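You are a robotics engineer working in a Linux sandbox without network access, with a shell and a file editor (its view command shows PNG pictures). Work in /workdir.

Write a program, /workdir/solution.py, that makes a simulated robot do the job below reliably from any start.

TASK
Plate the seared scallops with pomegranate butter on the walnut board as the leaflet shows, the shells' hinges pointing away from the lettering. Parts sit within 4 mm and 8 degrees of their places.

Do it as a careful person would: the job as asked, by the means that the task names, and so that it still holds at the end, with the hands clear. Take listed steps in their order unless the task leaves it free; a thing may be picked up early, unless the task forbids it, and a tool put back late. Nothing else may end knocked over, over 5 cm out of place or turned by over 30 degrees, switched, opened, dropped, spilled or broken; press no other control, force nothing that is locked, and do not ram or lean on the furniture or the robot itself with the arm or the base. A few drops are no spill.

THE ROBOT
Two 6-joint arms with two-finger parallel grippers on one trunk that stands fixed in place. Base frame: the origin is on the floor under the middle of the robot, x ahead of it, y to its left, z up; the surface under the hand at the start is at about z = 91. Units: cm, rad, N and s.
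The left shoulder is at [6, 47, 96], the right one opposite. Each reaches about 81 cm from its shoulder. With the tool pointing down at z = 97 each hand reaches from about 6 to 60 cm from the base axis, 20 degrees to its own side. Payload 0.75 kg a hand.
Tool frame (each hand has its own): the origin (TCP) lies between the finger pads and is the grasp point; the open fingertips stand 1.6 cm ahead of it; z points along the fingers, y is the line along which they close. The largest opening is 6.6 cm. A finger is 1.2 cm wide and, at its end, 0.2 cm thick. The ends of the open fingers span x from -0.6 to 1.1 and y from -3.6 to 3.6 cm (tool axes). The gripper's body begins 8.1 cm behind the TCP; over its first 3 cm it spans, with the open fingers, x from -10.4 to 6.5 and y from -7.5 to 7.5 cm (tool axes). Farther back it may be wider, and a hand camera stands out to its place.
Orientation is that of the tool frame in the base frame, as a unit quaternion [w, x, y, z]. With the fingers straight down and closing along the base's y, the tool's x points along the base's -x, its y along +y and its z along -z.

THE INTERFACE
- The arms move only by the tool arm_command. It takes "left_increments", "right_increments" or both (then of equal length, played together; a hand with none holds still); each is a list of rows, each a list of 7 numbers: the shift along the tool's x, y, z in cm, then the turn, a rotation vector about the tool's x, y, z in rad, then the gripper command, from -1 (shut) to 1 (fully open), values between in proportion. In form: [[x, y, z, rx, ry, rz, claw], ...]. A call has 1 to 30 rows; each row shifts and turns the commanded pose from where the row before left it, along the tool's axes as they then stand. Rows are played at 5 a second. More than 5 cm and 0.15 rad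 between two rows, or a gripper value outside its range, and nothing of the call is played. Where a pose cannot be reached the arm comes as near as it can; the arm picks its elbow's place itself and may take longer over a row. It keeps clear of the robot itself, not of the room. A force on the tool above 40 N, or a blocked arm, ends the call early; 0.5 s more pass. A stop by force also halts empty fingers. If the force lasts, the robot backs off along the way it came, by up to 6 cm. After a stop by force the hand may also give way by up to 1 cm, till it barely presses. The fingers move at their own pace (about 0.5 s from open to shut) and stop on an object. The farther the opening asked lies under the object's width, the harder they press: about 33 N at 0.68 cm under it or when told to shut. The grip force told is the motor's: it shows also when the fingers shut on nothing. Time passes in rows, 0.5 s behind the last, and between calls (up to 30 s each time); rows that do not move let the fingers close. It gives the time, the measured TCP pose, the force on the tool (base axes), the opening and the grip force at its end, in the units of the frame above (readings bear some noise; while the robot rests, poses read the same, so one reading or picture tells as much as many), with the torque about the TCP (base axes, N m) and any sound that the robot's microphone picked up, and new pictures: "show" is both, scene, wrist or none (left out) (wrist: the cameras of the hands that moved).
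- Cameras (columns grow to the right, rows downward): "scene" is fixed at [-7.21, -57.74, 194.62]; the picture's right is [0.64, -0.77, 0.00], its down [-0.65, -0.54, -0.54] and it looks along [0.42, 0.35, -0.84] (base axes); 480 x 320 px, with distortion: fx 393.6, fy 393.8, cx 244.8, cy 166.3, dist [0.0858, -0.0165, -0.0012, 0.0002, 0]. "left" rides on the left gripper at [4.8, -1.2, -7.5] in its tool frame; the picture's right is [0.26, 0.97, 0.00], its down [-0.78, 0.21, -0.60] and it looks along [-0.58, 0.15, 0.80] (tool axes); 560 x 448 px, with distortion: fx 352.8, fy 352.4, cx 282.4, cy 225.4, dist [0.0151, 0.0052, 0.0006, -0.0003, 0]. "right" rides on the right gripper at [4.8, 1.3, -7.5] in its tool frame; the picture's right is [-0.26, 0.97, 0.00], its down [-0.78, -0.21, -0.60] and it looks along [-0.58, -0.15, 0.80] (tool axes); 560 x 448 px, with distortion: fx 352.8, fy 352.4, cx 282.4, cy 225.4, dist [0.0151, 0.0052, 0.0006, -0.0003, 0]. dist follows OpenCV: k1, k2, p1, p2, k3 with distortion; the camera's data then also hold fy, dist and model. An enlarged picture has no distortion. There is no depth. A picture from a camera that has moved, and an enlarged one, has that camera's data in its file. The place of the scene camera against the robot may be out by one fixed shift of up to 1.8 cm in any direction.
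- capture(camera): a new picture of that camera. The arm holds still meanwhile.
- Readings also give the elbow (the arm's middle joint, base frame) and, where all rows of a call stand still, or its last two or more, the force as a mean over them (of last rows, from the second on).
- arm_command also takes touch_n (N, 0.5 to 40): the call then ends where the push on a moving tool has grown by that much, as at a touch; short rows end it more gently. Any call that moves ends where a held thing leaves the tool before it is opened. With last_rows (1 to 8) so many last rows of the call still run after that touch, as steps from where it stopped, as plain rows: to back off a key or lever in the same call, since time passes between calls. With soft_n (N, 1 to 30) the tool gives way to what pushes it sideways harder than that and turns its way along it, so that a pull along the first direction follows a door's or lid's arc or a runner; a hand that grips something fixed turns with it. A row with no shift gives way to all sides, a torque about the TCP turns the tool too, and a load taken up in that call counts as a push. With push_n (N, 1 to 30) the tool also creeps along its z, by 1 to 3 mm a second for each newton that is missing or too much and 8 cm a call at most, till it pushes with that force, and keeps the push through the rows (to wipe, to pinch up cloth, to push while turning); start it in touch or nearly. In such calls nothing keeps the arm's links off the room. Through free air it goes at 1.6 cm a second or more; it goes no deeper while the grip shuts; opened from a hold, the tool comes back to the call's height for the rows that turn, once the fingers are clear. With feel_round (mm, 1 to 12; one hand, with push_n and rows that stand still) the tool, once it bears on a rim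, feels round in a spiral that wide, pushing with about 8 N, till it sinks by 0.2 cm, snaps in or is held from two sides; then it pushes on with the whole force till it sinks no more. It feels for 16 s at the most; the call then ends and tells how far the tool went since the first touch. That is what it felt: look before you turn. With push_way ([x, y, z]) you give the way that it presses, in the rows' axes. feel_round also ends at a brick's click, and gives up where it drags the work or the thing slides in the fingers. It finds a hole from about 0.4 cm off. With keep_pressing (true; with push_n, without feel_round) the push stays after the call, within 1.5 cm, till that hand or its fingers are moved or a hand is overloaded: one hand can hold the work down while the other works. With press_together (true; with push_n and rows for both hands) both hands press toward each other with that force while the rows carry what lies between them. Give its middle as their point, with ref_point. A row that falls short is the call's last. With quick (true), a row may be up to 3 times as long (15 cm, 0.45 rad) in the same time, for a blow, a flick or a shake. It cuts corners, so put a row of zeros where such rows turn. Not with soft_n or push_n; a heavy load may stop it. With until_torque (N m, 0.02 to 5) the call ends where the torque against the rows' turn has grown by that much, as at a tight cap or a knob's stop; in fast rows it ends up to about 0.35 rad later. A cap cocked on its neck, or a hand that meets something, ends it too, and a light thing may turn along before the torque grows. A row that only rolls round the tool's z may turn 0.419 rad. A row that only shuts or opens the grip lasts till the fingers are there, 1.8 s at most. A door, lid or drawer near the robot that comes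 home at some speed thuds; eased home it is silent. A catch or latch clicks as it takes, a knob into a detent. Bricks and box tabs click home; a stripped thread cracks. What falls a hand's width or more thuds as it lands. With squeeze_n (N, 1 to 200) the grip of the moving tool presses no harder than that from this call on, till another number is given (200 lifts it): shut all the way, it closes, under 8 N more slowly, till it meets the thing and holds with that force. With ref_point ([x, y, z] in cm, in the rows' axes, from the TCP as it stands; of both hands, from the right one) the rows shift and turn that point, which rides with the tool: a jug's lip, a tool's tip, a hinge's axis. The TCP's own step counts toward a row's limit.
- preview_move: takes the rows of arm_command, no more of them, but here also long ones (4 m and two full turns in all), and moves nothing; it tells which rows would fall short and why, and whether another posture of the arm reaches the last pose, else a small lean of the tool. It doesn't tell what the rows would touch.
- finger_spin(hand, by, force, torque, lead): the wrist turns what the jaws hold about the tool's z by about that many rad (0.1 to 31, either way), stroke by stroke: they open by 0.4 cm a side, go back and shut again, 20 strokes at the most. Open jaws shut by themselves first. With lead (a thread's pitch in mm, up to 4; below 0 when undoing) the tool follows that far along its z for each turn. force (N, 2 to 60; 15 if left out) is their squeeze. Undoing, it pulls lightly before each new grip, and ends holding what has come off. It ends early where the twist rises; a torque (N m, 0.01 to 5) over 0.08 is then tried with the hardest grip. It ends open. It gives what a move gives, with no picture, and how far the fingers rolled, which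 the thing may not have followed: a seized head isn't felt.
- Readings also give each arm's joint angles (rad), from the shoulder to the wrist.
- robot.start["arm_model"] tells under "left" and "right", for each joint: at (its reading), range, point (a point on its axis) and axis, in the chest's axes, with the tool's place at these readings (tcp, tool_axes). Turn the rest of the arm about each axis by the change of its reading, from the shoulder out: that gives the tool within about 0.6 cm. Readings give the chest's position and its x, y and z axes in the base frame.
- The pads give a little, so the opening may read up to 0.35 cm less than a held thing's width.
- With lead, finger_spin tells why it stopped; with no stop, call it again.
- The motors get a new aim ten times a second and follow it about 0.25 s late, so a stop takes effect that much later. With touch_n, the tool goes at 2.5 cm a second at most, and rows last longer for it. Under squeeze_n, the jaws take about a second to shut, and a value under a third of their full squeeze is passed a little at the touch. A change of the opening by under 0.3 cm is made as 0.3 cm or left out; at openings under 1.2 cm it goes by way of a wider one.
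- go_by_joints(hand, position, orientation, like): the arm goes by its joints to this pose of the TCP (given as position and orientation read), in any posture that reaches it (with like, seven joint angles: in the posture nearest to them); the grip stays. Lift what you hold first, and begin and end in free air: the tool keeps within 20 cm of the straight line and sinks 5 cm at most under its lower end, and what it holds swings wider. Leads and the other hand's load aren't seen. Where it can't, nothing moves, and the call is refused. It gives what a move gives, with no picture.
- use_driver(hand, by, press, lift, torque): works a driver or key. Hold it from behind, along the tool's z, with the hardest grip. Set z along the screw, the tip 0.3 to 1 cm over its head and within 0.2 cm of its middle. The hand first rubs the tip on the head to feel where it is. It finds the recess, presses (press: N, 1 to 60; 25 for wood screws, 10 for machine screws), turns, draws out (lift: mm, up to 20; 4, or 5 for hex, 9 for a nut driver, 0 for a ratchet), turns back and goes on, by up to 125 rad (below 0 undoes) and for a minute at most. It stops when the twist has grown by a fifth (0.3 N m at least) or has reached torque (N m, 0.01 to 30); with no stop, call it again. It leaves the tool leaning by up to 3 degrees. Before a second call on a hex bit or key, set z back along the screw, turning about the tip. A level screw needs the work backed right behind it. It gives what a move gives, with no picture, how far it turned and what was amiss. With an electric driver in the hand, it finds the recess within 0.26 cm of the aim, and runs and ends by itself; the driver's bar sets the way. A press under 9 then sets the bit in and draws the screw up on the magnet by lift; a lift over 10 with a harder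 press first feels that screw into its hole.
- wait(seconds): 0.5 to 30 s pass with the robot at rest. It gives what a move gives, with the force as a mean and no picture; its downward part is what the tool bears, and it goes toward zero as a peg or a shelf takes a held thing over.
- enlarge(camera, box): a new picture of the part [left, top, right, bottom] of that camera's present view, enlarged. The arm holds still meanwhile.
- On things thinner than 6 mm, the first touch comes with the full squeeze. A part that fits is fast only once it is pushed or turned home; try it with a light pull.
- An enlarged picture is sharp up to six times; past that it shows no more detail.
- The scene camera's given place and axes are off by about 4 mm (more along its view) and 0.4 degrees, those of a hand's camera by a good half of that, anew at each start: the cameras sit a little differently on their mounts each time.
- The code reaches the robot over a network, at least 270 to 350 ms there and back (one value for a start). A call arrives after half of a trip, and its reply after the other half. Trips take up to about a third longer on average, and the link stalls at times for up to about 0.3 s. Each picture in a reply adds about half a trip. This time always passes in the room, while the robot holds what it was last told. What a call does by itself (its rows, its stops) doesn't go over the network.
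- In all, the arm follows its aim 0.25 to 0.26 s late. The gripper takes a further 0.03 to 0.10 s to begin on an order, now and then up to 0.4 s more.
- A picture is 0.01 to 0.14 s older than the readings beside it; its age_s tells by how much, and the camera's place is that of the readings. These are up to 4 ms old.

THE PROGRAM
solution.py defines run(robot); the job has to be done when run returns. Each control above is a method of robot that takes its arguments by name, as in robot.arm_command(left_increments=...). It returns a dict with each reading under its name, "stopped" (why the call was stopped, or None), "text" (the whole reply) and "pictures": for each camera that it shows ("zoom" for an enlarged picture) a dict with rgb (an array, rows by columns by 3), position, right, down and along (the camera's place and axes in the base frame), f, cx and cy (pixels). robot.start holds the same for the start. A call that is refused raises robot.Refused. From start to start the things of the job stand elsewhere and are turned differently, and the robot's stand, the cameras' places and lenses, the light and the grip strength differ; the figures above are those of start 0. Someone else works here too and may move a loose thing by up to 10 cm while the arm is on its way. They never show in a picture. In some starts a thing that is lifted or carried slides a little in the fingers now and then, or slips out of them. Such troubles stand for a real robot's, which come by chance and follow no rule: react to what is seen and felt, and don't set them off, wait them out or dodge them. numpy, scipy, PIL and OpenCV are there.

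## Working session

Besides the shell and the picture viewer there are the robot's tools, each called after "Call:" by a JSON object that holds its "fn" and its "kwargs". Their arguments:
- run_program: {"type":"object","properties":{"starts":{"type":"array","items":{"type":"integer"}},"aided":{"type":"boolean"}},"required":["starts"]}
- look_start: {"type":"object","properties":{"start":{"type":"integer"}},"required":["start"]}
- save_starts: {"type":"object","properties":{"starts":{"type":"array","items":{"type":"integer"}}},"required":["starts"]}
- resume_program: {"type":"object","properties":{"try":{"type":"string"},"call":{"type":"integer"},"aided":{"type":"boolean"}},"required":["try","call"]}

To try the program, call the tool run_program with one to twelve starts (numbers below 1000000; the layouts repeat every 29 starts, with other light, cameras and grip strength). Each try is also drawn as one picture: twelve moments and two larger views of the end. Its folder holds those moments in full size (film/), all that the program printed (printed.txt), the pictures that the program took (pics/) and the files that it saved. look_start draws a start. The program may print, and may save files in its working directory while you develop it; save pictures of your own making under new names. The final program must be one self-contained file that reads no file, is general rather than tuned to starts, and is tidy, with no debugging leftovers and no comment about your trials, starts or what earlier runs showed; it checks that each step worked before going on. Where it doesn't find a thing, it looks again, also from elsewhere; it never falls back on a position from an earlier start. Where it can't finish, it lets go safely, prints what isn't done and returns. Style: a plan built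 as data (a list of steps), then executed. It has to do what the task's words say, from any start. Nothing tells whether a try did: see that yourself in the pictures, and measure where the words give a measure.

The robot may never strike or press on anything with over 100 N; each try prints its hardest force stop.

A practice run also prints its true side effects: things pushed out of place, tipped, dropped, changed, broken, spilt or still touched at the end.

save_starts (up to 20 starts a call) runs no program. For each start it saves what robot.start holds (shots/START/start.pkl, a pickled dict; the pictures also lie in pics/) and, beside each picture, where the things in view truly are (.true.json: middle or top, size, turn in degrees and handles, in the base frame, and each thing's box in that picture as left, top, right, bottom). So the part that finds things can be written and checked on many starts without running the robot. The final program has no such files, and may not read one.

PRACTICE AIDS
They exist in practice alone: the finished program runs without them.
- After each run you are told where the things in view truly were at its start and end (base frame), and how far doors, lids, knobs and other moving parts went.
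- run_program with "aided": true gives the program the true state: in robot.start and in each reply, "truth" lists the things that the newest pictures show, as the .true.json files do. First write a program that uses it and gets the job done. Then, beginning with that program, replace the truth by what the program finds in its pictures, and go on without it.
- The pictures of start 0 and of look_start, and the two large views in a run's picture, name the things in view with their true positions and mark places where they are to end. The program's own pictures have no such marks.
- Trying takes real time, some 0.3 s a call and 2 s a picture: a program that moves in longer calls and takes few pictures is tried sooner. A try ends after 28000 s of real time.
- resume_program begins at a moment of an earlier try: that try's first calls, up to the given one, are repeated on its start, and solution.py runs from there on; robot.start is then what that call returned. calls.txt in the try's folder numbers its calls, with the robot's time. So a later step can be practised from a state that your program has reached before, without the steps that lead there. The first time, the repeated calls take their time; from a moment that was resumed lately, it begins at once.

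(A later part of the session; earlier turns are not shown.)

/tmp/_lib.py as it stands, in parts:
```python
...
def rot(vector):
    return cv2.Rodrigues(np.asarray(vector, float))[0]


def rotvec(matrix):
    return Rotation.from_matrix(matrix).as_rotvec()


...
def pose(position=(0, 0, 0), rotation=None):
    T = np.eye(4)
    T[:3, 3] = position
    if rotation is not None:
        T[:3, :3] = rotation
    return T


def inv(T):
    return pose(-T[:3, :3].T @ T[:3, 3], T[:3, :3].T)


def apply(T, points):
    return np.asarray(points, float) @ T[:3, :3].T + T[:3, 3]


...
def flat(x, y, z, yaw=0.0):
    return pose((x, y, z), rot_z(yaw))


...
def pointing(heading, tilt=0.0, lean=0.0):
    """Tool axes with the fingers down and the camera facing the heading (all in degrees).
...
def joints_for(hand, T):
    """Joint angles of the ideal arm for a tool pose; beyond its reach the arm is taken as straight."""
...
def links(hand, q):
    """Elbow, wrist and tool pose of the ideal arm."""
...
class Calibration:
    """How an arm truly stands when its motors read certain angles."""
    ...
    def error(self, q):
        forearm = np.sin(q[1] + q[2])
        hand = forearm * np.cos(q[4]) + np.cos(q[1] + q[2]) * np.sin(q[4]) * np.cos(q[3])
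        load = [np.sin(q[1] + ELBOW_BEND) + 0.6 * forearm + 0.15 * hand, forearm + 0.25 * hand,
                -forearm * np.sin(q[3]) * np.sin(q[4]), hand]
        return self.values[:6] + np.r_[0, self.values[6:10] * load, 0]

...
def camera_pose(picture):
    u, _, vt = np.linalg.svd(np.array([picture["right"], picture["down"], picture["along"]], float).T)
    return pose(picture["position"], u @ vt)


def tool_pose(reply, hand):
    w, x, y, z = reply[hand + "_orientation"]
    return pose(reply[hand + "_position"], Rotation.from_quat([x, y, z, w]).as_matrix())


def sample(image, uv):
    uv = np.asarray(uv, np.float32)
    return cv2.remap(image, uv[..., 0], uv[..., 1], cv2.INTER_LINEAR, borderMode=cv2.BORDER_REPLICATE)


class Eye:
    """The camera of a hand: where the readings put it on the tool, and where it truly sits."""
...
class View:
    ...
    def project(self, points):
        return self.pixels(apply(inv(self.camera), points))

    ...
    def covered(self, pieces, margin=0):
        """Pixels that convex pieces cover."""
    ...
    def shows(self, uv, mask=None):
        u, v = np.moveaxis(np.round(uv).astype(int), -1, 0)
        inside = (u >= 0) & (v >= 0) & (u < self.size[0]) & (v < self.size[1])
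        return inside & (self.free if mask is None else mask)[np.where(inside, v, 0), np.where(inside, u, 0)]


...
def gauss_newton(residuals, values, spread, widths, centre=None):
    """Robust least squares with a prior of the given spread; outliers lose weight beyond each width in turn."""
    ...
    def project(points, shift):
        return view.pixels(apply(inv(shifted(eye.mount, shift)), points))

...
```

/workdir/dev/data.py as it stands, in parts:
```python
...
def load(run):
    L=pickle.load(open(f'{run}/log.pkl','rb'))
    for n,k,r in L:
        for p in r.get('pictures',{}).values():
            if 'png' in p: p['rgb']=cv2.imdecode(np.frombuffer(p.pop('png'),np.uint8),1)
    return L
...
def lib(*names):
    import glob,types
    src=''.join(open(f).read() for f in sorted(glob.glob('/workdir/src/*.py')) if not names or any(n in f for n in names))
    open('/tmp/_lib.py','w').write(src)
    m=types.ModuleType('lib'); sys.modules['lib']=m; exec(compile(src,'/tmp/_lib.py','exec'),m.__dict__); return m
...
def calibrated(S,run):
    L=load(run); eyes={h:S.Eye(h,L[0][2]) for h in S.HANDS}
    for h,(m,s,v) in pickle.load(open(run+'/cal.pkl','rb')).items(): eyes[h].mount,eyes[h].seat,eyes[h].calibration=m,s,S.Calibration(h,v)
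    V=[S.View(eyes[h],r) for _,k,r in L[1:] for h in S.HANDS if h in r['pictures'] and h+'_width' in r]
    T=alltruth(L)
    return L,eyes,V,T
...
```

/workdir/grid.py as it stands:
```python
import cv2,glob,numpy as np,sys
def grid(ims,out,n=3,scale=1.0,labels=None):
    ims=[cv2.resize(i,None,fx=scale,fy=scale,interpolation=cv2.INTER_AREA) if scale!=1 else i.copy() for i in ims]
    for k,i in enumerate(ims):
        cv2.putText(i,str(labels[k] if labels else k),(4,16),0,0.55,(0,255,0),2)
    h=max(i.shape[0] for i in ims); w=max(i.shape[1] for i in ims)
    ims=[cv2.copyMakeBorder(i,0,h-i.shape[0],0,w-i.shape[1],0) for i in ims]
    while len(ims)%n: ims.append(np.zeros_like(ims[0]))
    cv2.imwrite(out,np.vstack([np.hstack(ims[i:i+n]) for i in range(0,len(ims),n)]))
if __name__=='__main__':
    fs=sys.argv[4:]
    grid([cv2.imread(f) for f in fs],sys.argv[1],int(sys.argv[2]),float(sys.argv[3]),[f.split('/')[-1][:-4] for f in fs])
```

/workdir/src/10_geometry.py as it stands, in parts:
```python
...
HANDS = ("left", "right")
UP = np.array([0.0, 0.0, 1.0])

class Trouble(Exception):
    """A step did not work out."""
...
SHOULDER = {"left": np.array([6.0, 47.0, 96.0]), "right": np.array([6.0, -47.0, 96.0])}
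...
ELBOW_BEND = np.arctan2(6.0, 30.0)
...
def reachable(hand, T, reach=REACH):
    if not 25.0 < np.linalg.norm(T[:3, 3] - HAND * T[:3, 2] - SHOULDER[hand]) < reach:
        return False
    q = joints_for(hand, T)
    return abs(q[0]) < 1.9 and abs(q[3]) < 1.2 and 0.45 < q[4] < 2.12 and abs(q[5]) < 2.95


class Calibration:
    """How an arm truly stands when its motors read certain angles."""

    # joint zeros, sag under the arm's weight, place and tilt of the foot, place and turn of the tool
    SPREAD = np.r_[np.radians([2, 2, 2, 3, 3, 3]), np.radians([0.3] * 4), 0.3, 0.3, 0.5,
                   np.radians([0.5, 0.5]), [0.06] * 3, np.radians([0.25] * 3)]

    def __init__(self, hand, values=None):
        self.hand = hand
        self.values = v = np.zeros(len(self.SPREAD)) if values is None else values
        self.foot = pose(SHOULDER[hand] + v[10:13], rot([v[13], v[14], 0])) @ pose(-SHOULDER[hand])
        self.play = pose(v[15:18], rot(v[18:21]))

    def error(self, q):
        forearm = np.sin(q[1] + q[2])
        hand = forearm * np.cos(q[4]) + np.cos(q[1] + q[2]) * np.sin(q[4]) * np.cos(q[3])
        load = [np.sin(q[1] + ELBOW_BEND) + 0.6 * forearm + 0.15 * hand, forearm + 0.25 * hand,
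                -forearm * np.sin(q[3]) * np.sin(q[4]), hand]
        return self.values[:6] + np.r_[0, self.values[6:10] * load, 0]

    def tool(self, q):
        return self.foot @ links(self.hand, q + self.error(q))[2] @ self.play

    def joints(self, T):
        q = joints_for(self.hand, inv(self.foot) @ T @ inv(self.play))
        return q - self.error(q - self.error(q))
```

View /workdir/view/a.png

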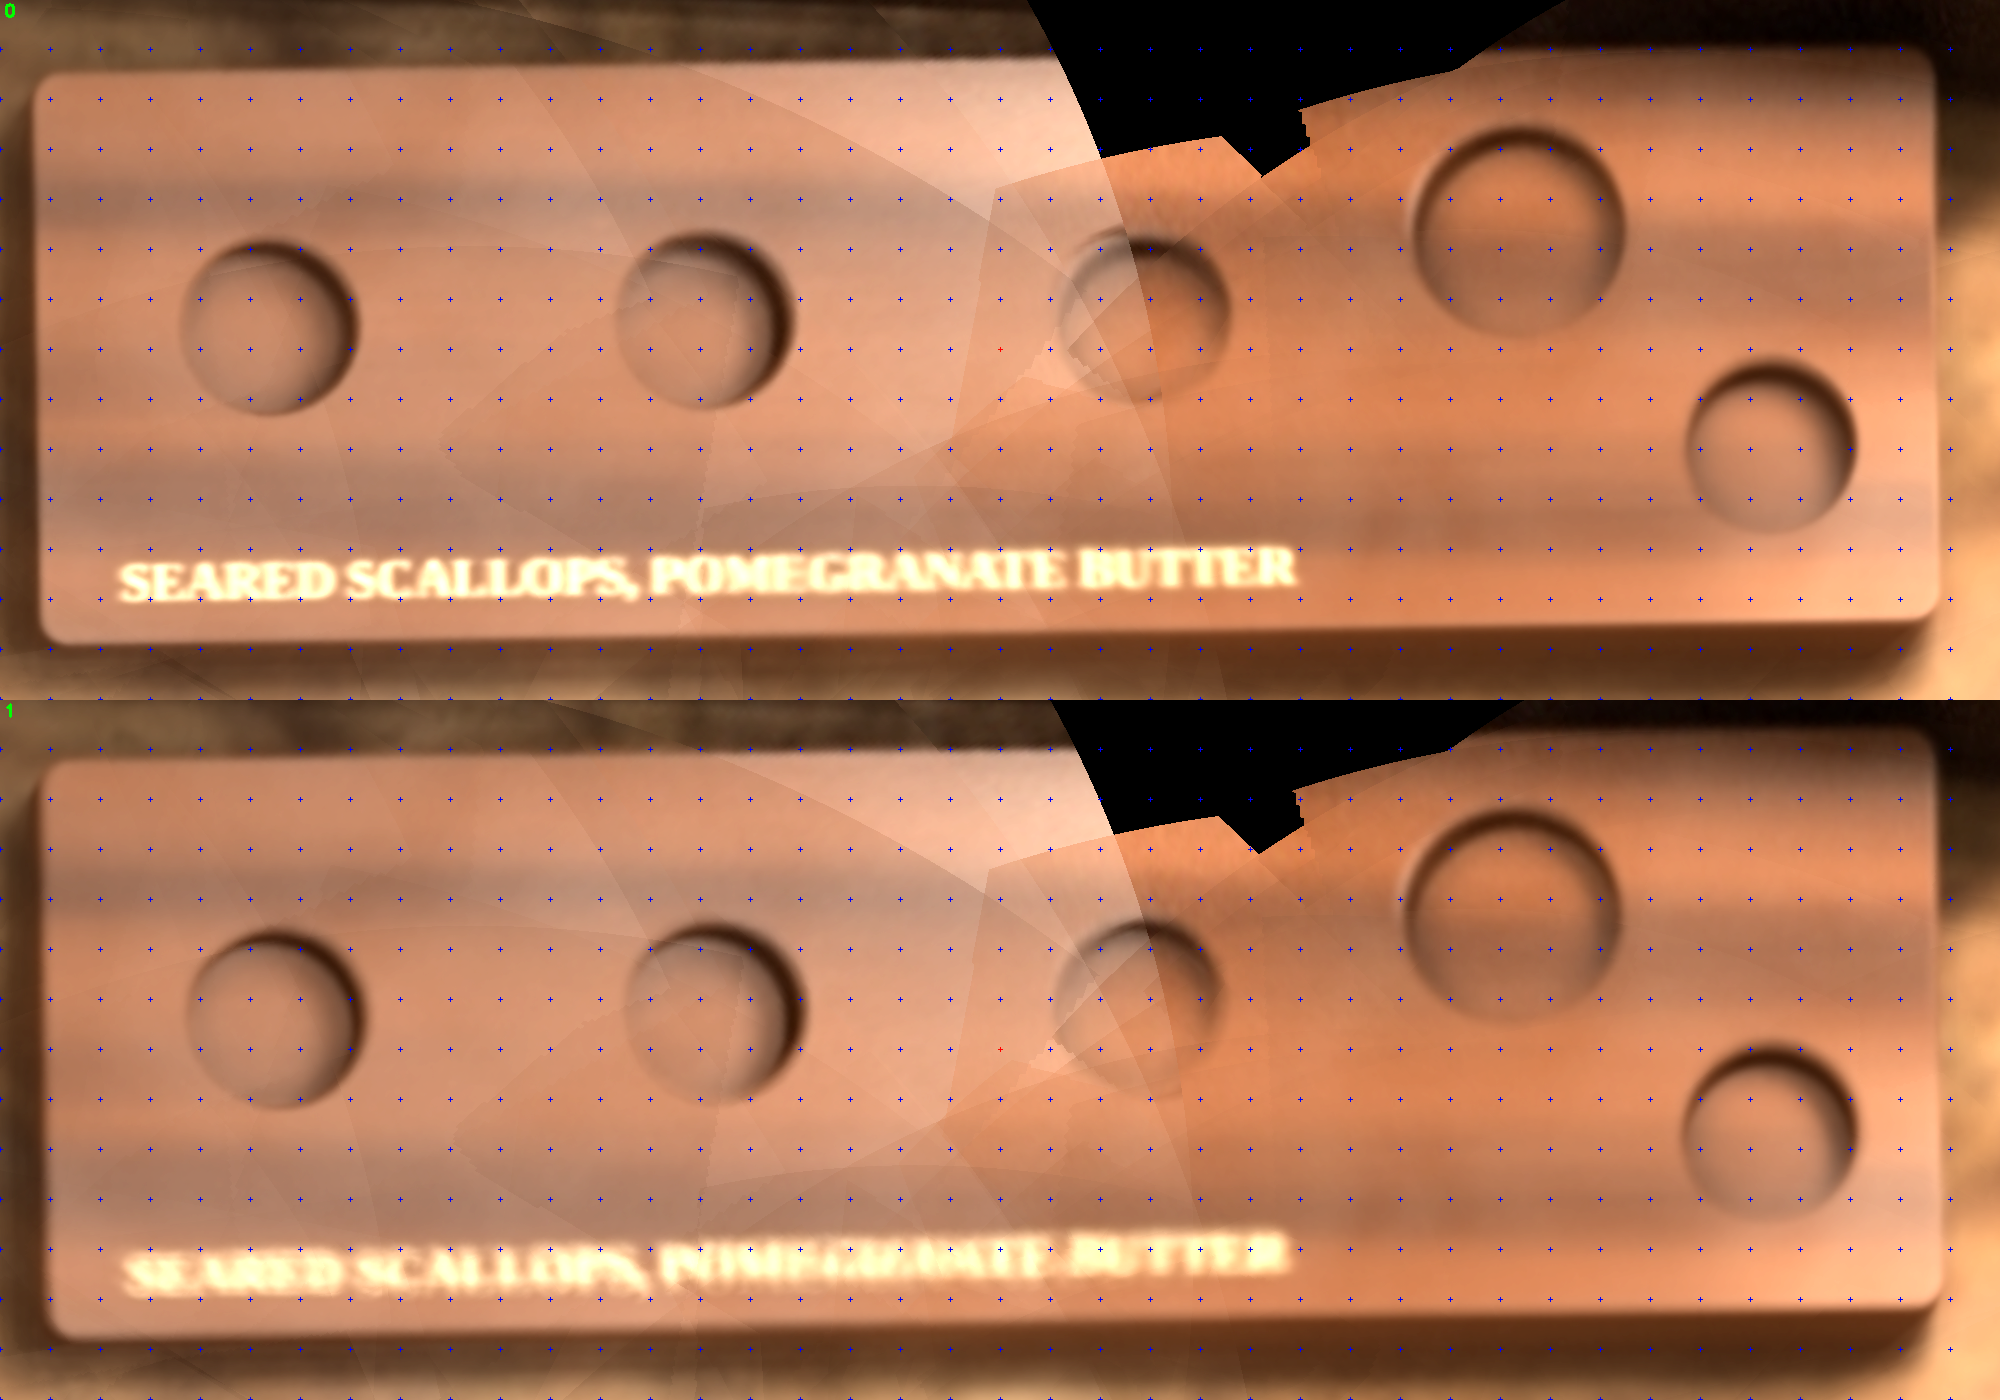

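```bash
cd /workdir && cat > dev/col.py <<'E'
import sys,glob; sys.path.insert(0,'/workdir/dev')
from data import *
S=lib('10_','20_','30_')
cols={'shell':(255,255,255),'scallop':(0,80,255),'pat':(255,0,255),'lemon':(0,255,255),'jelly':(0,0,200),'board':(30,80,130),'granite':(0,200,0),'slate':(255,128,0),'skin':(0,160,160)}
ims=[];ims2=[]; ALL=[]
for run in sorted(glob.glob('runs/009_*'))+['runs/006_start0']:
    L,eyes,V,T=calibrated(S,run); D={h:{k:[] for k in cols} for h in S.HANDS}
    B=[t for t in T if 'board' in t['name']][0]
    for v in V:
        body={}
        for i,t in enumerate(T):
            P=S.flat(*t['centre'],np.radians(t['yaw'])); s=np.array(t['size'])/2+(0.3 if 'leaf' not in t['name'] else 1)
            X=S.apply(P,np.array(list(np.ndindex(2,2,2)))*2*s-s)
            if ((X-v.camera[:3,3])@v.camera[:3,2]).max()>1: body[i]=v.covered([X])
        def take(k,X,i):
            X=X[((X-v.camera[:3,3])@v.camera[:3,2]>3)&(np.linalg.norm(X-v.camera[:3,3],axis=1)<2.0*(v.camera[2,3]-93))]
            m=v.free.copy()
            for j,b in body.items():
                if j!=i and not(k in('scallop','pat') and any(n in T[j]['name'] for n in('tray','slate'))): m&=~b
            uv=v.project(X); uv=uv[v.shows(uv,m)]
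            if len(uv): D[v.hand][k].append(S.sample(cv2.GaussianBlur(v.rgb,(0,0),1),uv[None])[0])
        rng=np.random.default_rng(0)
        def disc(t,r,z): 
            p=rng.uniform(-r,r,(60,2)); p=p[np.hypot(*p.T)<r]; return np.c_[p+t['centre'][:2],np.full(len(p),z)]
        for i,t in enumerate(T):
            n=t['name']; top=t['foot_top_z'][1]
            if 'shell' in n: take('shell',disc(t,2.7,top-.2),i)
            if 'scallop' in n: take('scallop',disc(t,1.3,top-.1),i)
            if 'butter pat' in n: take('pat',disc(t,.7,t['centre'][2]+.4),i)
            if 'lemon half' in n: take('lemon',disc(t,1.8,top),i)
            if 'cup' in n and np.hypot(*(v.camera[:2,3]-t['centre'][:2]))<.8*(v.camera[2,3]-94): take('jelly',disc(t,.9,top-.5),i)
            if 'board' in n or 'slate' in n: take('board' if 'board' in n else 'slate',S.apply(S.flat(*t['centre'][:2],top,np.radians(t['yaw'])),rng.uniform(-.4,.4,(60,3))*[*t['size'][:2],0]*[1,.8,1]),i)
        take('granite',np.c_[rng.uniform(-20,5,1500)+B['centre'][0],rng.uniform(-30,70,1500),np.full(1500,91)],-1)
    for h in S.HANDS:
        g=np.median(np.vstack(D[h]['granite']),0); im=np.zeros((330,330,3),np.uint8); im2=im.copy()
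        print(run,h,g)
        for k in ['granite']+[k for k in cols if k!='granite']:
            if not D[h][k]: continue
            c=np.vstack(D[h][k]).astype(float); ALL.append((run,h,k,g,c)); c=c[np.random.permutation(len(c))[:1500]]; l=np.log((c+4)/(g+4))
            for a,b,m in zip(l[:,0]-l[:,1],l[:,2]-l[:,1],l.mean(1)): cv2.circle(im,(int(80+a*160),int(200-b*160)),0,cols[k]); cv2.circle(im2,(int(80+a*160),int(130-m*110)),0,cols[k])
        for q in (im,im2):
            for a in np.arange(-.5,2,.5): cv2.line(q,(int(80+a*160),0),(int(80+a*160),329),(60,60,60))
        for a in np.arange(-1,1.1,.5): cv2.line(im,(0,int(200-a*160)),(329,int(200-a*160)),(60,60,60)); cv2.line(im2,(0,int(130-a*110)),(329,int(130-a*110)),(60,60,60))
        ims.append(im); ims2.append(im2)
pickle.dump(ALL,open('/tmp/col.pkl','wb'))
grid(ims[:12]+ims2[:12],'view/a.png',6)
E
python3 dev/col.py
```

```text
runs/009_start1 left [168. 142.  98.]
runs/009_start1 right [166. 123.  79.]
runs/009_start12 left [162. 122.  84.]
runs/009_start12 right [152. 115.  78.]
runs/009_start18 left [180. 135.  94.]
runs/009_start18 right [139. 102.  68.]
runs/009_start21 left [180. 139.  95.]
runs/009_start21 right [138. 100.  65.]
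runs/009_start23 left [166. 124.  83.]
runs/009_start23 right [171. 125.  81.]
runs/009_start27 left [193. 140.  95.]
runs/009_start27 right [109.  81.  56.]
runs/006_start0 left [144. 105.  72.]
runs/006_start0 right [157. 111.  72.]
```

View /workdir/view/a.png

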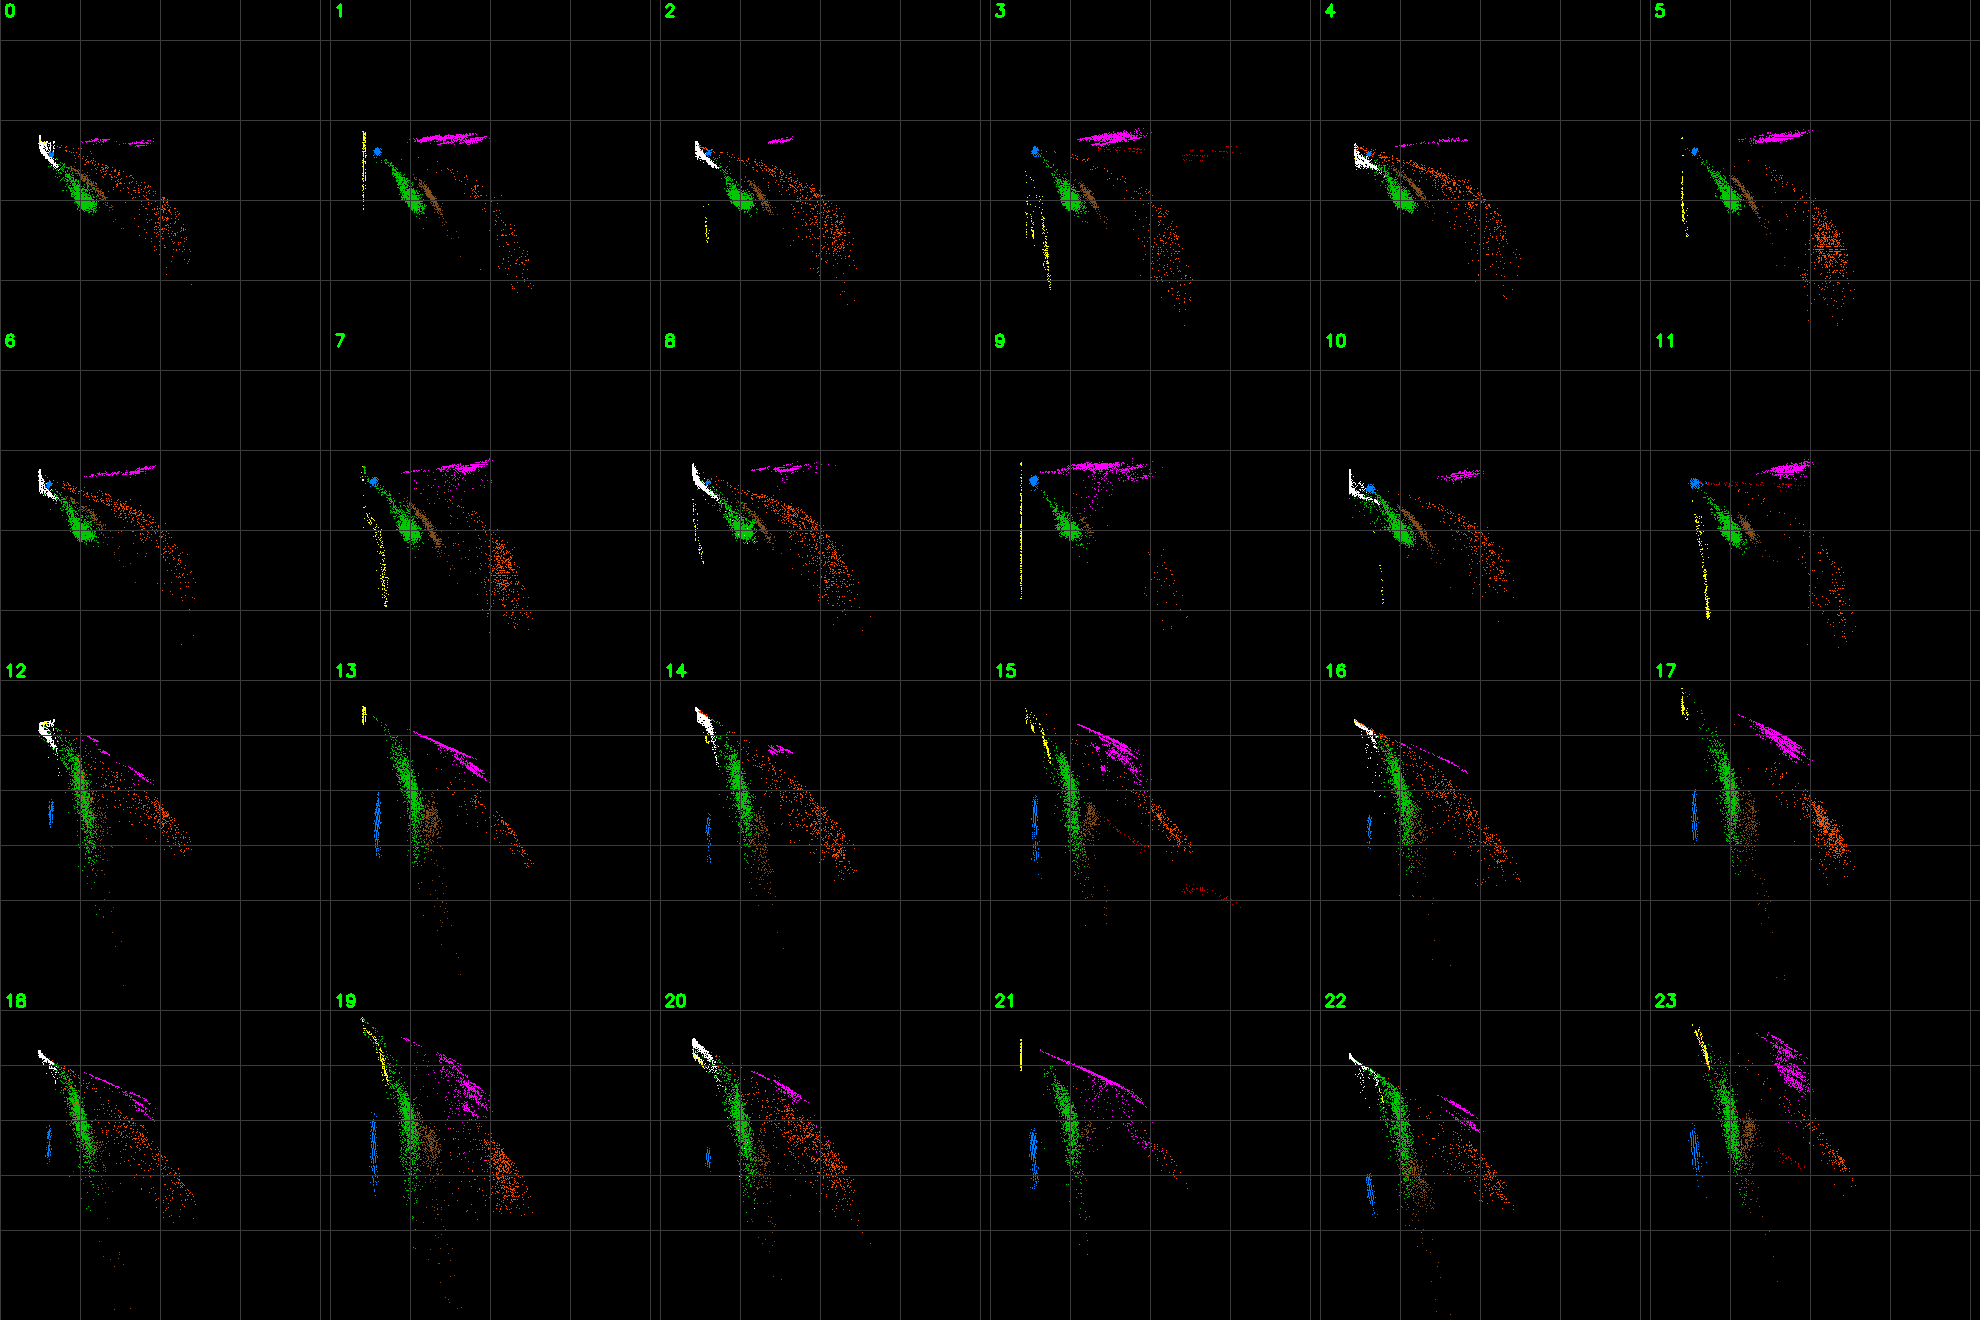

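```bash
cd /workdir && cat > /tmp/b.py <<'E'
import sys,glob; sys.path.insert(0,'/workdir/dev')
from data import *
S=lib('10_','20_','30_')
np.set_printoptions(precision=3)
for run in sorted(glob.glob('runs/009_*'))[:4]:
    L=pickle.load(open(run+'/log.pkl','rb'))
    for h in S.HANDS:
        A=[];B=[];D=[];Q=[]
        for n,k,r in L[1:]:
            if h not in r['pictures']: continue
            q=np.array(r[h+'_joint angles'])[[0,1,3,4,5,6]]*([-1,1,1,-1,1,-1] if h=='left' else 1)
            F=S.links(h,q)[2]; T=S.tool_pose(r,h); C=S.camera_pose(r['pictures'][h])
            A.append((S.inv(F)@C)); B.append((S.inv(T)@C)); D.append(T[:3,3]-F[:3,3]); Q.append(np.degrees(S.joints_for(h,T)-q))
        def st(A):
            A=np.array(A); R0=A[0,:3,:3]; return A[:,:3,3].mean(0),A[:,:3,3].std(0),np.degrees([S.rotvec(R0.T@a[:3,:3]) for a in A]).std(0)
        print(run[-7:],h,'fk',*st(A),'| tcp',*st(B)[1:],'| tcp-fk',np.mean(D,0),np.std(D,0))
E
python3 /tmp/b.py
```

```text
_start1 left fk [ 4.847 -1.29  -7.486] [0.033 0.057 0.036] [0.062 0.05  0.044] | tcp [0.028 0.039 0.017] [0.062 0.045 0.04 ] | tcp-fk [-0.028  0.018  0.017] [0.021 0.026 0.028]
_start1 right fk [ 4.773  1.288 -7.525] [0.03  0.027 0.035] [0.044 0.054 0.044] | tcp [0.038 0.029 0.019] [0.05  0.037 0.056] | tcp-fk [-0.014 -0.032  0.029] [0.026 0.018 0.034]
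start12 left fk [ 4.798 -1.17  -7.505] [0.073 0.041 0.03 ] [0.055 0.051 0.047] | tcp [0.067 0.041 0.02 ] [0.055 0.057 0.05 ] | tcp-fk [-0.037  0.022  0.045] [0.021 0.034 0.026]
start12 right fk [ 4.744  1.215 -7.543] [0.043 0.043 0.03 ] [0.062 0.048 0.044] | tcp [0.034 0.047 0.02 ] [0.068 0.048 0.048] | tcp-fk [-0.011 -0.033  0.056] [0.025 0.025 0.036]
start18 left fk [ 4.872 -1.297 -7.476] [0.042 0.092 0.039] [0.056 0.053 0.059] | tcp [0.036 0.063 0.021] [0.045 0.053 0.06 ] | tcp-fk [-0.033  0.02   0.026] [0.032 0.021 0.039]
start18 right fk [ 4.767  1.289 -7.524] [0.039 0.035 0.033] [0.068 0.038 0.053] | tcp [0.052 0.032 0.016] [0.05  0.039 0.042] | tcp-fk [-0.013 -0.037  0.038] [0.025 0.025 0.037]
start21 left fk [ 4.784 -1.349 -7.463] [0.053 0.042 0.026] [0.049 0.046 0.058] | tcp [0.051 0.031 0.019] [0.059 0.045 0.046] | tcp-fk [-0.029  0.013  0.007] [0.023 0.029 0.025]
start21 right fk [ 4.837  1.28  -7.536] [0.055 0.062 0.028] [0.053 0.045 0.05 ] | tcp [0.027 0.05  0.013] [0.054 0.046 0.045] | tcp-fk [-0.024 -0.035  0.034] [0.028 0.029 0.025]
```

```bash
cd /workdir && cat > /tmp/b.py <<'E'
import sys,glob; sys.path.insert(0,'/workdir/dev')
from data import *
S=lib('10_','20_','30_')
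for run in sorted(glob.glob('runs/009_*')):
    L=pickle.load(open(run+'/log.pkl','rb'))
    for h in S.HANDS:
        C=S.pose(np.array(L[0][2][h+'_position'])+[0,0,.65],S.pointing(0)); prev=None; rows=[]
        for n,k,r in L[1:]:
            if h+'_increments' not in k: continue
            for w in k[h+'_increments']: C=C@S.pose(w[:3],S.rot(w[3:6]))
            qc=S.joints_for(h,C); q=S.joints_for(h,S.tool_pose(r,h))
            if prev is not None and h in r['pictures']:
                c=S.Calibration(h); c.values[6:10]=1
                rows.append((qc-q,np.where(abs(q-prev)>.02,np.sign(q-prev),np.nan),c.error(q)))
            prev=q
        e,s,l=[np.array(a) for a in zip(*rows)]; out=[]
        for j in range(6):
            ok=~np.isnan(s[:,j]); A=np.c_[l[:,j],s[:,j]][ok]; 
            if ok.sum()<4: out.append('--'); continue
            c=np.linalg.lstsq(A,np.degrees(e[ok,j]),rcond=None)[0]; out.append('%d: g%.2f f%.2f r%.2f'%(j,*c,(np.degrees(e[ok,j])-A@c).std()))
        print(run[-7:],h[0],' | '.join(out))
E
python3 /tmp/b.py
```

```text
_start1 l 0: g0.00 f0.01 r0.19 | 1: g-0.48 f0.60 r0.34 | 2: g-0.76 f0.47 r0.36 | 3: g-1.46 f-0.01 r0.17 | 4: g0.36 f0.36 r0.23 | 5: g0.00 f0.28 r0.20
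_start1 r 0: g0.00 f0.10 r0.18 | 1: g-0.50 f0.71 r0.25 | 2: g-1.02 f0.43 r0.36 | 3: g0.71 f0.21 r0.07 | 4: g0.42 f0.16 r0.33 | 5: g0.00 f0.30 r0.22
start12 l 0: g0.00 f0.11 r0.18 | 1: g-0.64 f0.62 r0.37 | 2: g-0.60 f0.38 r0.63 | 3: g-0.79 f0.09 r0.11 | 4: g-0.03 f0.25 r0.34 | 5: g0.00 f0.15 r0.26
start12 r 0: g0.00 f0.10 r0.09 | 1: g-0.56 f0.80 r0.33 | 2: g-1.10 f0.56 r0.49 | 3: g-0.38 f0.09 r0.11 | 4: g0.54 f0.06 r0.40 | 5: g0.00 f0.27 r0.16
start18 l 0: g0.00 f0.11 r0.16 | 1: g-0.58 f0.67 r0.23 | 2: g-0.75 f0.46 r0.22 | 3: g-0.04 f0.08 r0.15 | 4: g-0.02 f0.20 r0.18 | 5: g0.00 f0.12 r0.22
start18 r 0: g0.00 f0.10 r0.17 | 1: g-0.61 f0.70 r0.23 | 2: g-1.01 f0.54 r0.38 | 3: g0.30 f0.12 r0.15 | 4: g1.21 f0.31 r0.39 | 5: g0.00 f0.19 r0.17
start21 l 0: g0.00 f-0.06 r0.23 | 1: g-0.81 f0.61 r0.33 | 2: g-0.47 f0.32 r0.41 | 3: g-0.99 f0.11 r0.19 | 4: g0.05 f0.23 r0.27 | 5: g0.00 f0.30 r0.35
start21 r 0: g0.00 f0.10 r0.17 | 1: g-0.55 f0.70 r0.24 | 2: g-1.15 f0.53 r0.32 | 3: g-1.27 f0.04 r0.09 | 4: g1.81 f0.17 r0.37 | 5: g0.00 f0.31 r0.19
start23 l 0: g0.00 f0.03 r0.16 | 1: g-0.80 f0.56 r0.29 | 2: g-1.10 f0.43 r0.37 | 3: g-1.02 f0.11 r0.15 | 4: g0.62 f0.33 r0.28 | 5: g0.00 f0.26 r0.25
start23 r 0: g0.00 f0.03 r0.17 | 1: g-0.75 f0.70 r0.34 | 2: g-1.34 f0.25 r0.61 | 3: g-0.87 f0.10 r0.15 | 4: g1.63 f0.04 r0.52 | 5: g0.00 f0.15 r0.26
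start27 l 0: g0.00 f0.09 r0.17 | 1: g-0.80 f0.58 r0.19 | 2: g-0.84 f0.49 r0.26 | 3: g-0.96 f0.09 r0.12 | 4: g0.18 f0.17 r0.23 | 5: g0.00 f0.25 r0.19
start27 r 0: g0.00 f0.11 r0.27 | 1: g-0.33 f0.73 r0.24 | 2: g-0.92 f0.42 r0.31 | 3: g-0.23 f0.10 r0.18 | 4: g0.10 f0.22 r0.25 | 5: g0.00 f0.39 r0.29
```

```bash
cd /workdir && python3 - <<'E'
s=open('src/10_geometry.py').read()
a=s.index('    def error(self, q):'); b=s.index('    def tool(self, q):')
s=s[:a]+'''    def error(self, q):
        return self.values[:6] + np.r_[0, self.values[6:10], 0] * weight_on(q)

'''+s[b:]
s=s.replace('''class Calibration:''','''def weight_on(q):
    """How hard the arm's weight pulls at each joint, in arbitrary units."""
    forearm = np.sin(q[1] + q[2])
    hand = forearm * np.cos(q[4]) + np.cos(q[1] + q[2]) * np.sin(q[4]) * np.cos(q[3])
    return np.array([0, np.sin(q[1] + ELBOW_BEND) + 0.6 * forearm + 0.15 * hand, forearm + 0.25 * hand,
                     -forearm * np.sin(q[3]) * np.sin(q[4]), hand, 0])


class Calibration:''')
open('src/10_geometry.py','w').write(s)
E
cat > src/50_arm.py <<'E'


# ---------------------------------------------------------------- one arm

SAG = np.radians([0, -0.62, -0.9, -0.5, 0.3, 0])
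FRICTION = np.radians([0.15, 0.7, 0.5, 0.15, 0.25, 0.25])
RUN_UP = np.radians([0.7, 1.0, 1.0, 0.8, 0.8, 0.8])
WAIST_ELBOW, SHOULDER_ONLY, WRIST = np.array([[1, 0, 1, 0, 0, 0], [0, 1, 0, 0, 0, 0], [0, 0, 0, 1, 1, 1]])


class Arm:
    """Drives one arm by its joints, which sag and stick."""

    def __init__(self, robot, hand):
        self.robot, self.hand, self.reply = robot, hand, robot.start
        self.eye = Eye(hand, robot.start)
        self.opening = OPEN
        self.rebase()

    @property
    def q(self):
        return joints_for(self.hand, tool_pose(self.reply, self.hand))

    @property
    def tool(self):
        return self.eye.calibration.tool(self.q)

    @property
    def width(self):
        return self.reply[self.hand + "_width"]

    def rebase(self):
        self.command = self.q + SAG * weight_on(self.q)

    def play(self, commands, **options):
        """Send joint commands, one for each row."""
        for i in range(0, len(commands), 30):
            rows = []
            for command in commands[i:i + 30]:
                step = inv(links(self.hand, self.command)[2]) @ links(self.hand, command)[2]
                rows.append([*step[:3, 3], *rotvec(step[:3, :3]), 2 * self.opening / OPEN - 1])
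                self.command = command
            self.reply = self.robot.arm_command(**{self.hand + "_increments": np.array(rows).tolist()}, **options)
            if self.reply["stopped"]:
                self.rebase()
                raise Trouble(f"the {self.hand} arm was stopped: {self.reply['stopped']}")

    def glide(self, *stops, speed=1.0, rows=1, rest=1):
        """Move the joint commands through the stops."""
        commands, last = [], self.command
        for stop in stops:
            A, B = links(self.hand, last)[2], links(self.hand, stop)[2]
            size = max(np.linalg.norm(B[:3, 3] - A[:3, 3]) / 2.5, np.abs(stop - last).max() / 0.06,
                       np.linalg.norm(rotvec(A[:3, :3].T @ B[:3, :3])) / 0.1)
            count = max(rows, int(np.ceil(size / speed)))
            commands += [last + (stop - last) * k / count for k in range(1, count + 1)]
            last = stop
        self.play(commands + [last] * rest)

    def travel(self, *stops, speed=1.0):
        """Go roughly through joint readings."""
        self.glide(*[q + SAG * weight_on(q) for q in stops], speed=speed)

    def creep(self, q, joints, rows=4):
        """Advance joints that last moved upward by just what they lack."""
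        self.glide(self.command + joints * np.maximum(q - self.q, 0), rows=rows)

    def line_up(self, T, point, rise):
        """Set all joints for pose T but the shoulder, which stays raised by an angle; returns the joints for T.

        Each joint takes a run-up from below, so that its friction is known when it makes its last step. The
        wrist comes last and makes up for what the others missed, so that the given point of the tool is right.
        """
        goal = self.eye.calibration.joints(T)
        hover = goal - SHOULDER_ONLY * rise
        lag = SAG * weight_on(hover)
        self.glide(hover + lag - 2 * RUN_UP - FRICTION, rows=3)
        self.glide(hover + lag - RUN_UP + FRICTION, rows=4)
        self.creep(hover, WAIST_ELBOW)
        self.log = [self.q - goal]
        goal = self.make_up(T, point, goal + WAIST_ELBOW * (self.q - goal))
        self.creep(goal, WRIST)
        self.log.append(self.q - goal)
        self.glide(self.command - FRICTION * (1 - SHOULDER_ONLY) * 0.8, rest=0)
        self.log.append(self.q - goal)
        return goal

    def make_up(self, T, point, q):
        """Joints that put a point of the tool where pose T has it, with the waist and the elbow left as in q."""
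        free = np.eye(6)[[1, 3, 4, 5]]

        def miss(change):
            tool = self.eye.calibration.tool(q + change @ free)
            return np.r_[50 * (apply(tool, point) - apply(T, point)), 60 * rotvec(tool[:3, :3] @ T[:3, :3].T)]

        return q + gauss_newton(miss, np.zeros(4), [0.1] * 4, [1e3] * 2)[0] @ free

    def sink(self, z, point):
        """Lower a point of the tool to a height by the shoulder alone."""
        for above in (1.0, 0.0):
            at = apply(self.tool, point)
            lever = np.linalg.norm(at[:2] - SHOULDER[self.hand][:2])
            if at[2] - z - above > 0.1:
                self.creep(self.q + (at[2] - z - above) / lever, SHOULDER_ONLY, rows=5)
E
sed -i 's/^UP = np.array/OPEN = 6.6\nUP = np.array/' src/10_geometry.py
cat > dev/t1.py <<'E'
def run(robot):
    np.set_printoptions(precision=2,suppress=True,linewidth=200)
    A={h:Arm(robot,h) for h in HANDS}; rng=np.random.default_rng(1); E=[]
    A['right'].travel(joints_for('right',pose((16,-38,116),pointing(30))))
    a=A['left']; n=0
    while n<16:
        x,y=rng.uniform(25,46),rng.uniform(-5,55); hd=np.degrees(np.arctan2(y-47,x-6))
        T=pose((x,y,103),pointing(hd+rng.uniform(-90,90)*rng.integers(2),rng.uniform(0,30)))
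        if not reachable('left',T,58.6): continue
        n+=1; lever=np.hypot(x-6,y-47); rise=3.5/lever
        a.travel(joints_for('left',T)-SHOULDER_ONLY*rise*1.5)
        p=np.zeros(3); g=a.line_up(T,p,rise); a.sink(103,p); e=(a.tool[:3,3]-T[:3,3])*10; r=np.array([x-6,y-47])/lever
        E.append([e[:2]@r,e[1]*r[0]-e[0]*r[1],e[2]])
        print(round(lever),np.array(E[-1]).round(1),np.degrees(a.log[0][[0,2]]),np.degrees(a.log[1][[0,2,3,4,5]]),np.degrees(a.log[2]-a.log[1])[[0,2,3,4,5]],np.degrees(a.q-g-a.log[2])[[0,2,3,4,5]])
    print(np.mean(E,0),np.std(E,0),a.reply['clock'])
E
cat > mk.sh <<'E'
#!/bin/sh
# mk.sh [extra dev files]: build solution.py for a development run
cd /workdir; cat src/*.py "$@" dev/logger.py > solution.py; python3 -m py_compile solution.py
E
chmod +x mk.sh; ./mk.sh dev/t1.py
```

```text
(no output)
```

Call:
{"fn": "run_program", "kwargs": {"starts": [0]}}

```text
start 0: the program ran to its end; ended at 281 s after 131 calls; force stops 0; side effects: none; picture: runs/011_start0/film.png
truly, at the start (base frame, cm): walnut serving board middle [48.7, 5.3, 92.0], turned -87.0 degrees; shell dish middle [51.9, 35.9, 92.2], turned -80.0 degrees; seared king scallop middle [33.7, 20.2, 92.7], turned -87.0 degrees; pomegranate butter pat middle [33.2, -14.0, 92.0], turned -77.0 degrees; shell dish middle [36.7, 37.3, 92.2], turned -83.0 degrees; seared king scallop middle [34.0, 13.0, 92.7], turned -17.0 degrees; pomegranate butter pat middle [32.0, -7.6, 91.6], turned -159.0 degrees; shell dish middle [50.6, 55.4, 92.2], turned 99.0 degrees; seared king scallop middle [34.4, 5.9, 92.7], turned 53.0 degrees; pomegranate butter pat middle [44.4, -23.2, 91.6], turned -120.0 degrees; pomegranate jelly cup middle [50.3, -22.0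, 92.8], turned -106.0 degrees; lemon half middle [35.2, -22.1, 92.5], turned -179.0 degrees; steel resting tray middle [34.0, 13.0, 91.4], turned -87.0 degrees; butter slate middle [36.6, -9.0, 91.3], turned -85.0 degrees; leaflet middle [43.5, -49.9, 104.3], turned -89.0 degrees; measuring jug middle [67.5, -26.0, 98.2], turned 20.0 degrees
truly, at the end (base frame, cm): walnut serving board middle [48.7, 5.3, 92.0], turned -87.0 degrees; shell dish middle [51.9, 35.9, 92.2], turned -80.0 degrees; seared king scallop middle [33.7, 20.2, 92.7], turned -87.0 degrees; pomegranate butter pat middle [33.2, -14.0, 92.0], turned -77.0 degrees; shell dish middle [36.7, 37.3, 92.2], turned -83.0 degrees; seared king scallop middle [34.0, 13.0, 92.7], turned -17.0 degrees; pomegranate butter pat middle [32.0, -7.6, 91.6], turned -159.0 degrees; shell dish middle [50.6, 55.4, 92.2], turned 99.0 degrees; seared king scallop middle [34.4, 5.9, 92.7], turned 53.0 degrees; pomegranate butter pat middle [44.4, -23.2, 91.6], turned -120.0 degrees; pomegranate jelly cup middle [50.3, -22.0, 92.8], turned -106.0 degrees; lemon half middle [35.2, -22.1, 92.5], turned -179.0 degrees; leaflet middle [43.5, -49.9, 104.3], turned -89.0 degrees; pepper mill head middle [78.9, 37.8, 107.5], turned to -0.0 degrees (shut 0.0, open 360.0); pepper mill middle [78.9, 37.8, 97.9], turned -90.0 degrees; steel resting tray middle [34.0, 13.0, 91.4], turned -87.0 degrees
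truly, parts that move: pepper mill head turns from 0 (shut) to 360 (open) degrees: -0 at the start, -0 to -0 on the way, -0 at the end; salt mill head turns from 0 (shut) to 360 (open) degrees: 0 at the start, 0 to 0 on the way, 0 at the end
30 [-0.2 -1.2  0. ] [0.31 0.06] [ 0.02  0.13  0.12 -0.21 -0.3 ] [-0.03  0.09  0.   -0.03 -0.02] [-0.26 -0.06 -0.07  0.04 -0.43]
28 [1.  0.2 0.1] [-0.44  0.02] [ 0.2   0.03 -0.12 -0.12 -0.12] [-0.06 -0.   -0.07 -0.   -0.16] [ 0.08 -0.03 -0.12 -0.12  0.24]
21 [-0.7 -0.  -1. ] [-0.62 -0.13] [ 1.47  0.15 -1.35  0.09  1.54] [-0.25  0.05  0.15  0.01 -0.28] [-0.61  0.01  0.49 -0.17 -0.86]
35 [-0.5  0.5  1.4] [-0.03 -0.39] [ 0.08  0.33  0.   -0.1  -0.16] [-0.05  0.    0.13  0.01 -0.07] [-0.01 -0.06 -0.04 -0.24 -0.05]
43 [-0.2 -0.1 -3. ] [-0.01 -0.14] [ 0.02  0.22 -0.03 -0.15 -0.04] [-0.03 -0.08  0.07  0.18 -0.09] [-0.02  0.15 -0.04 -0.24  0.02]
40 [-0.9 -1.5 -0.1] [0.07 0.41] [-0.05 -0.08 -0.08  0.79 -0.14] [-0.05 -0.    0.16 -0.01 -0.2 ] [-0.22 -0.02  0.15 -0.4  -0.21]
49 [ 0.8 -1.1 -1.7] [ 0.24 -0.3 ] [-0.01  0.13 -0.09  0.26 -0.24] [ 0.   -0.23  0.11 -0.    0.01] [-0.12  0.3  -0.02 -0.64 -0.05]
33 [-0.9  0.1  0.7] [-0.1  -0.29] [ 0.15  0.29  0.11 -0.07 -0.04] [-0.27 -0.07  0.12  0.19 -0.41] [ 0.14  0.01 -0.24 -0.27  0.68]
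28 [-1.1 -0.5 -1.6] [-0.04 -0.5 ] [-0.12  0.34  0.34  0.01  0.19] [-0.23  0.02  0.12  0.03 -0.79] [ 0.32 -0.02 -0.57 -0.15  0.86]
40 [-0.9 -1.   0. ] [0.31 0.15] [-0.06  0.09  0.42  0.35 -0.66] [-0.07  0.08  0.04 -0.08 -0.08] [-0.07 -0.08 -0.33 -0.15  0.18]
37 [ 0.3 -1.2 -0.6] [-0.21 -0.14] [ 0.08  0.   -0.52  0.1   0.44] [-0.03 -0.06  0.15  0.01 -0.08] [ 0.02  0.12 -0.2  -0.25  0.03]
34 [-1.2  0.3  0.6] [-0.14  0.37] [-0.04  0.02  0.09  0.8  -0.47] [ 0.08 -0.05 -0.07 -0.17  0.22] [ 0.    0.03 -0.01 -0.32 -0.09]
52 [ 0.1 -0.8 -0.4] [-0.19  0.53] [-0.04  0.09 -0.25  0.51  0.29] [ 0.01 -0.13  0.07 -0.07  0.02] [-0.02 -0.11  0.04 -0.32 -0.  ]
46 [-1.7  0.4  1. ] [-0.16  0.51] [ 0.16 -0.04 -0.34  1.02 -0.43] [ 0.    0.04 -0.01 -0.25  0.15] [ 0.04 -0.06  0.04 -0.19  0.1 ]
34 [-0.9  0.9 -0.4] [-0.3  -0.45] [ 0.28  0.32 -0.21 -0.11 -0.13] [-0.    0.05  0.   -0.04 -0.  ] [ 0.01 -0.01 -0.05 -0.13 -0.13]
36 [-0.2 -0.1  0.7] [ 0.11 -0.31] [ 0.07  0.11 -0.2  -0.14  0.1 ] [ 0.    0.05 -0.   -0.04  0.  ] [-0.04 -0.    0.12 -0.05  0.01]
[-0.46 -0.33 -0.27] [0.72 0.7  1.1 ] 281.2
real s 58 calls 131
```

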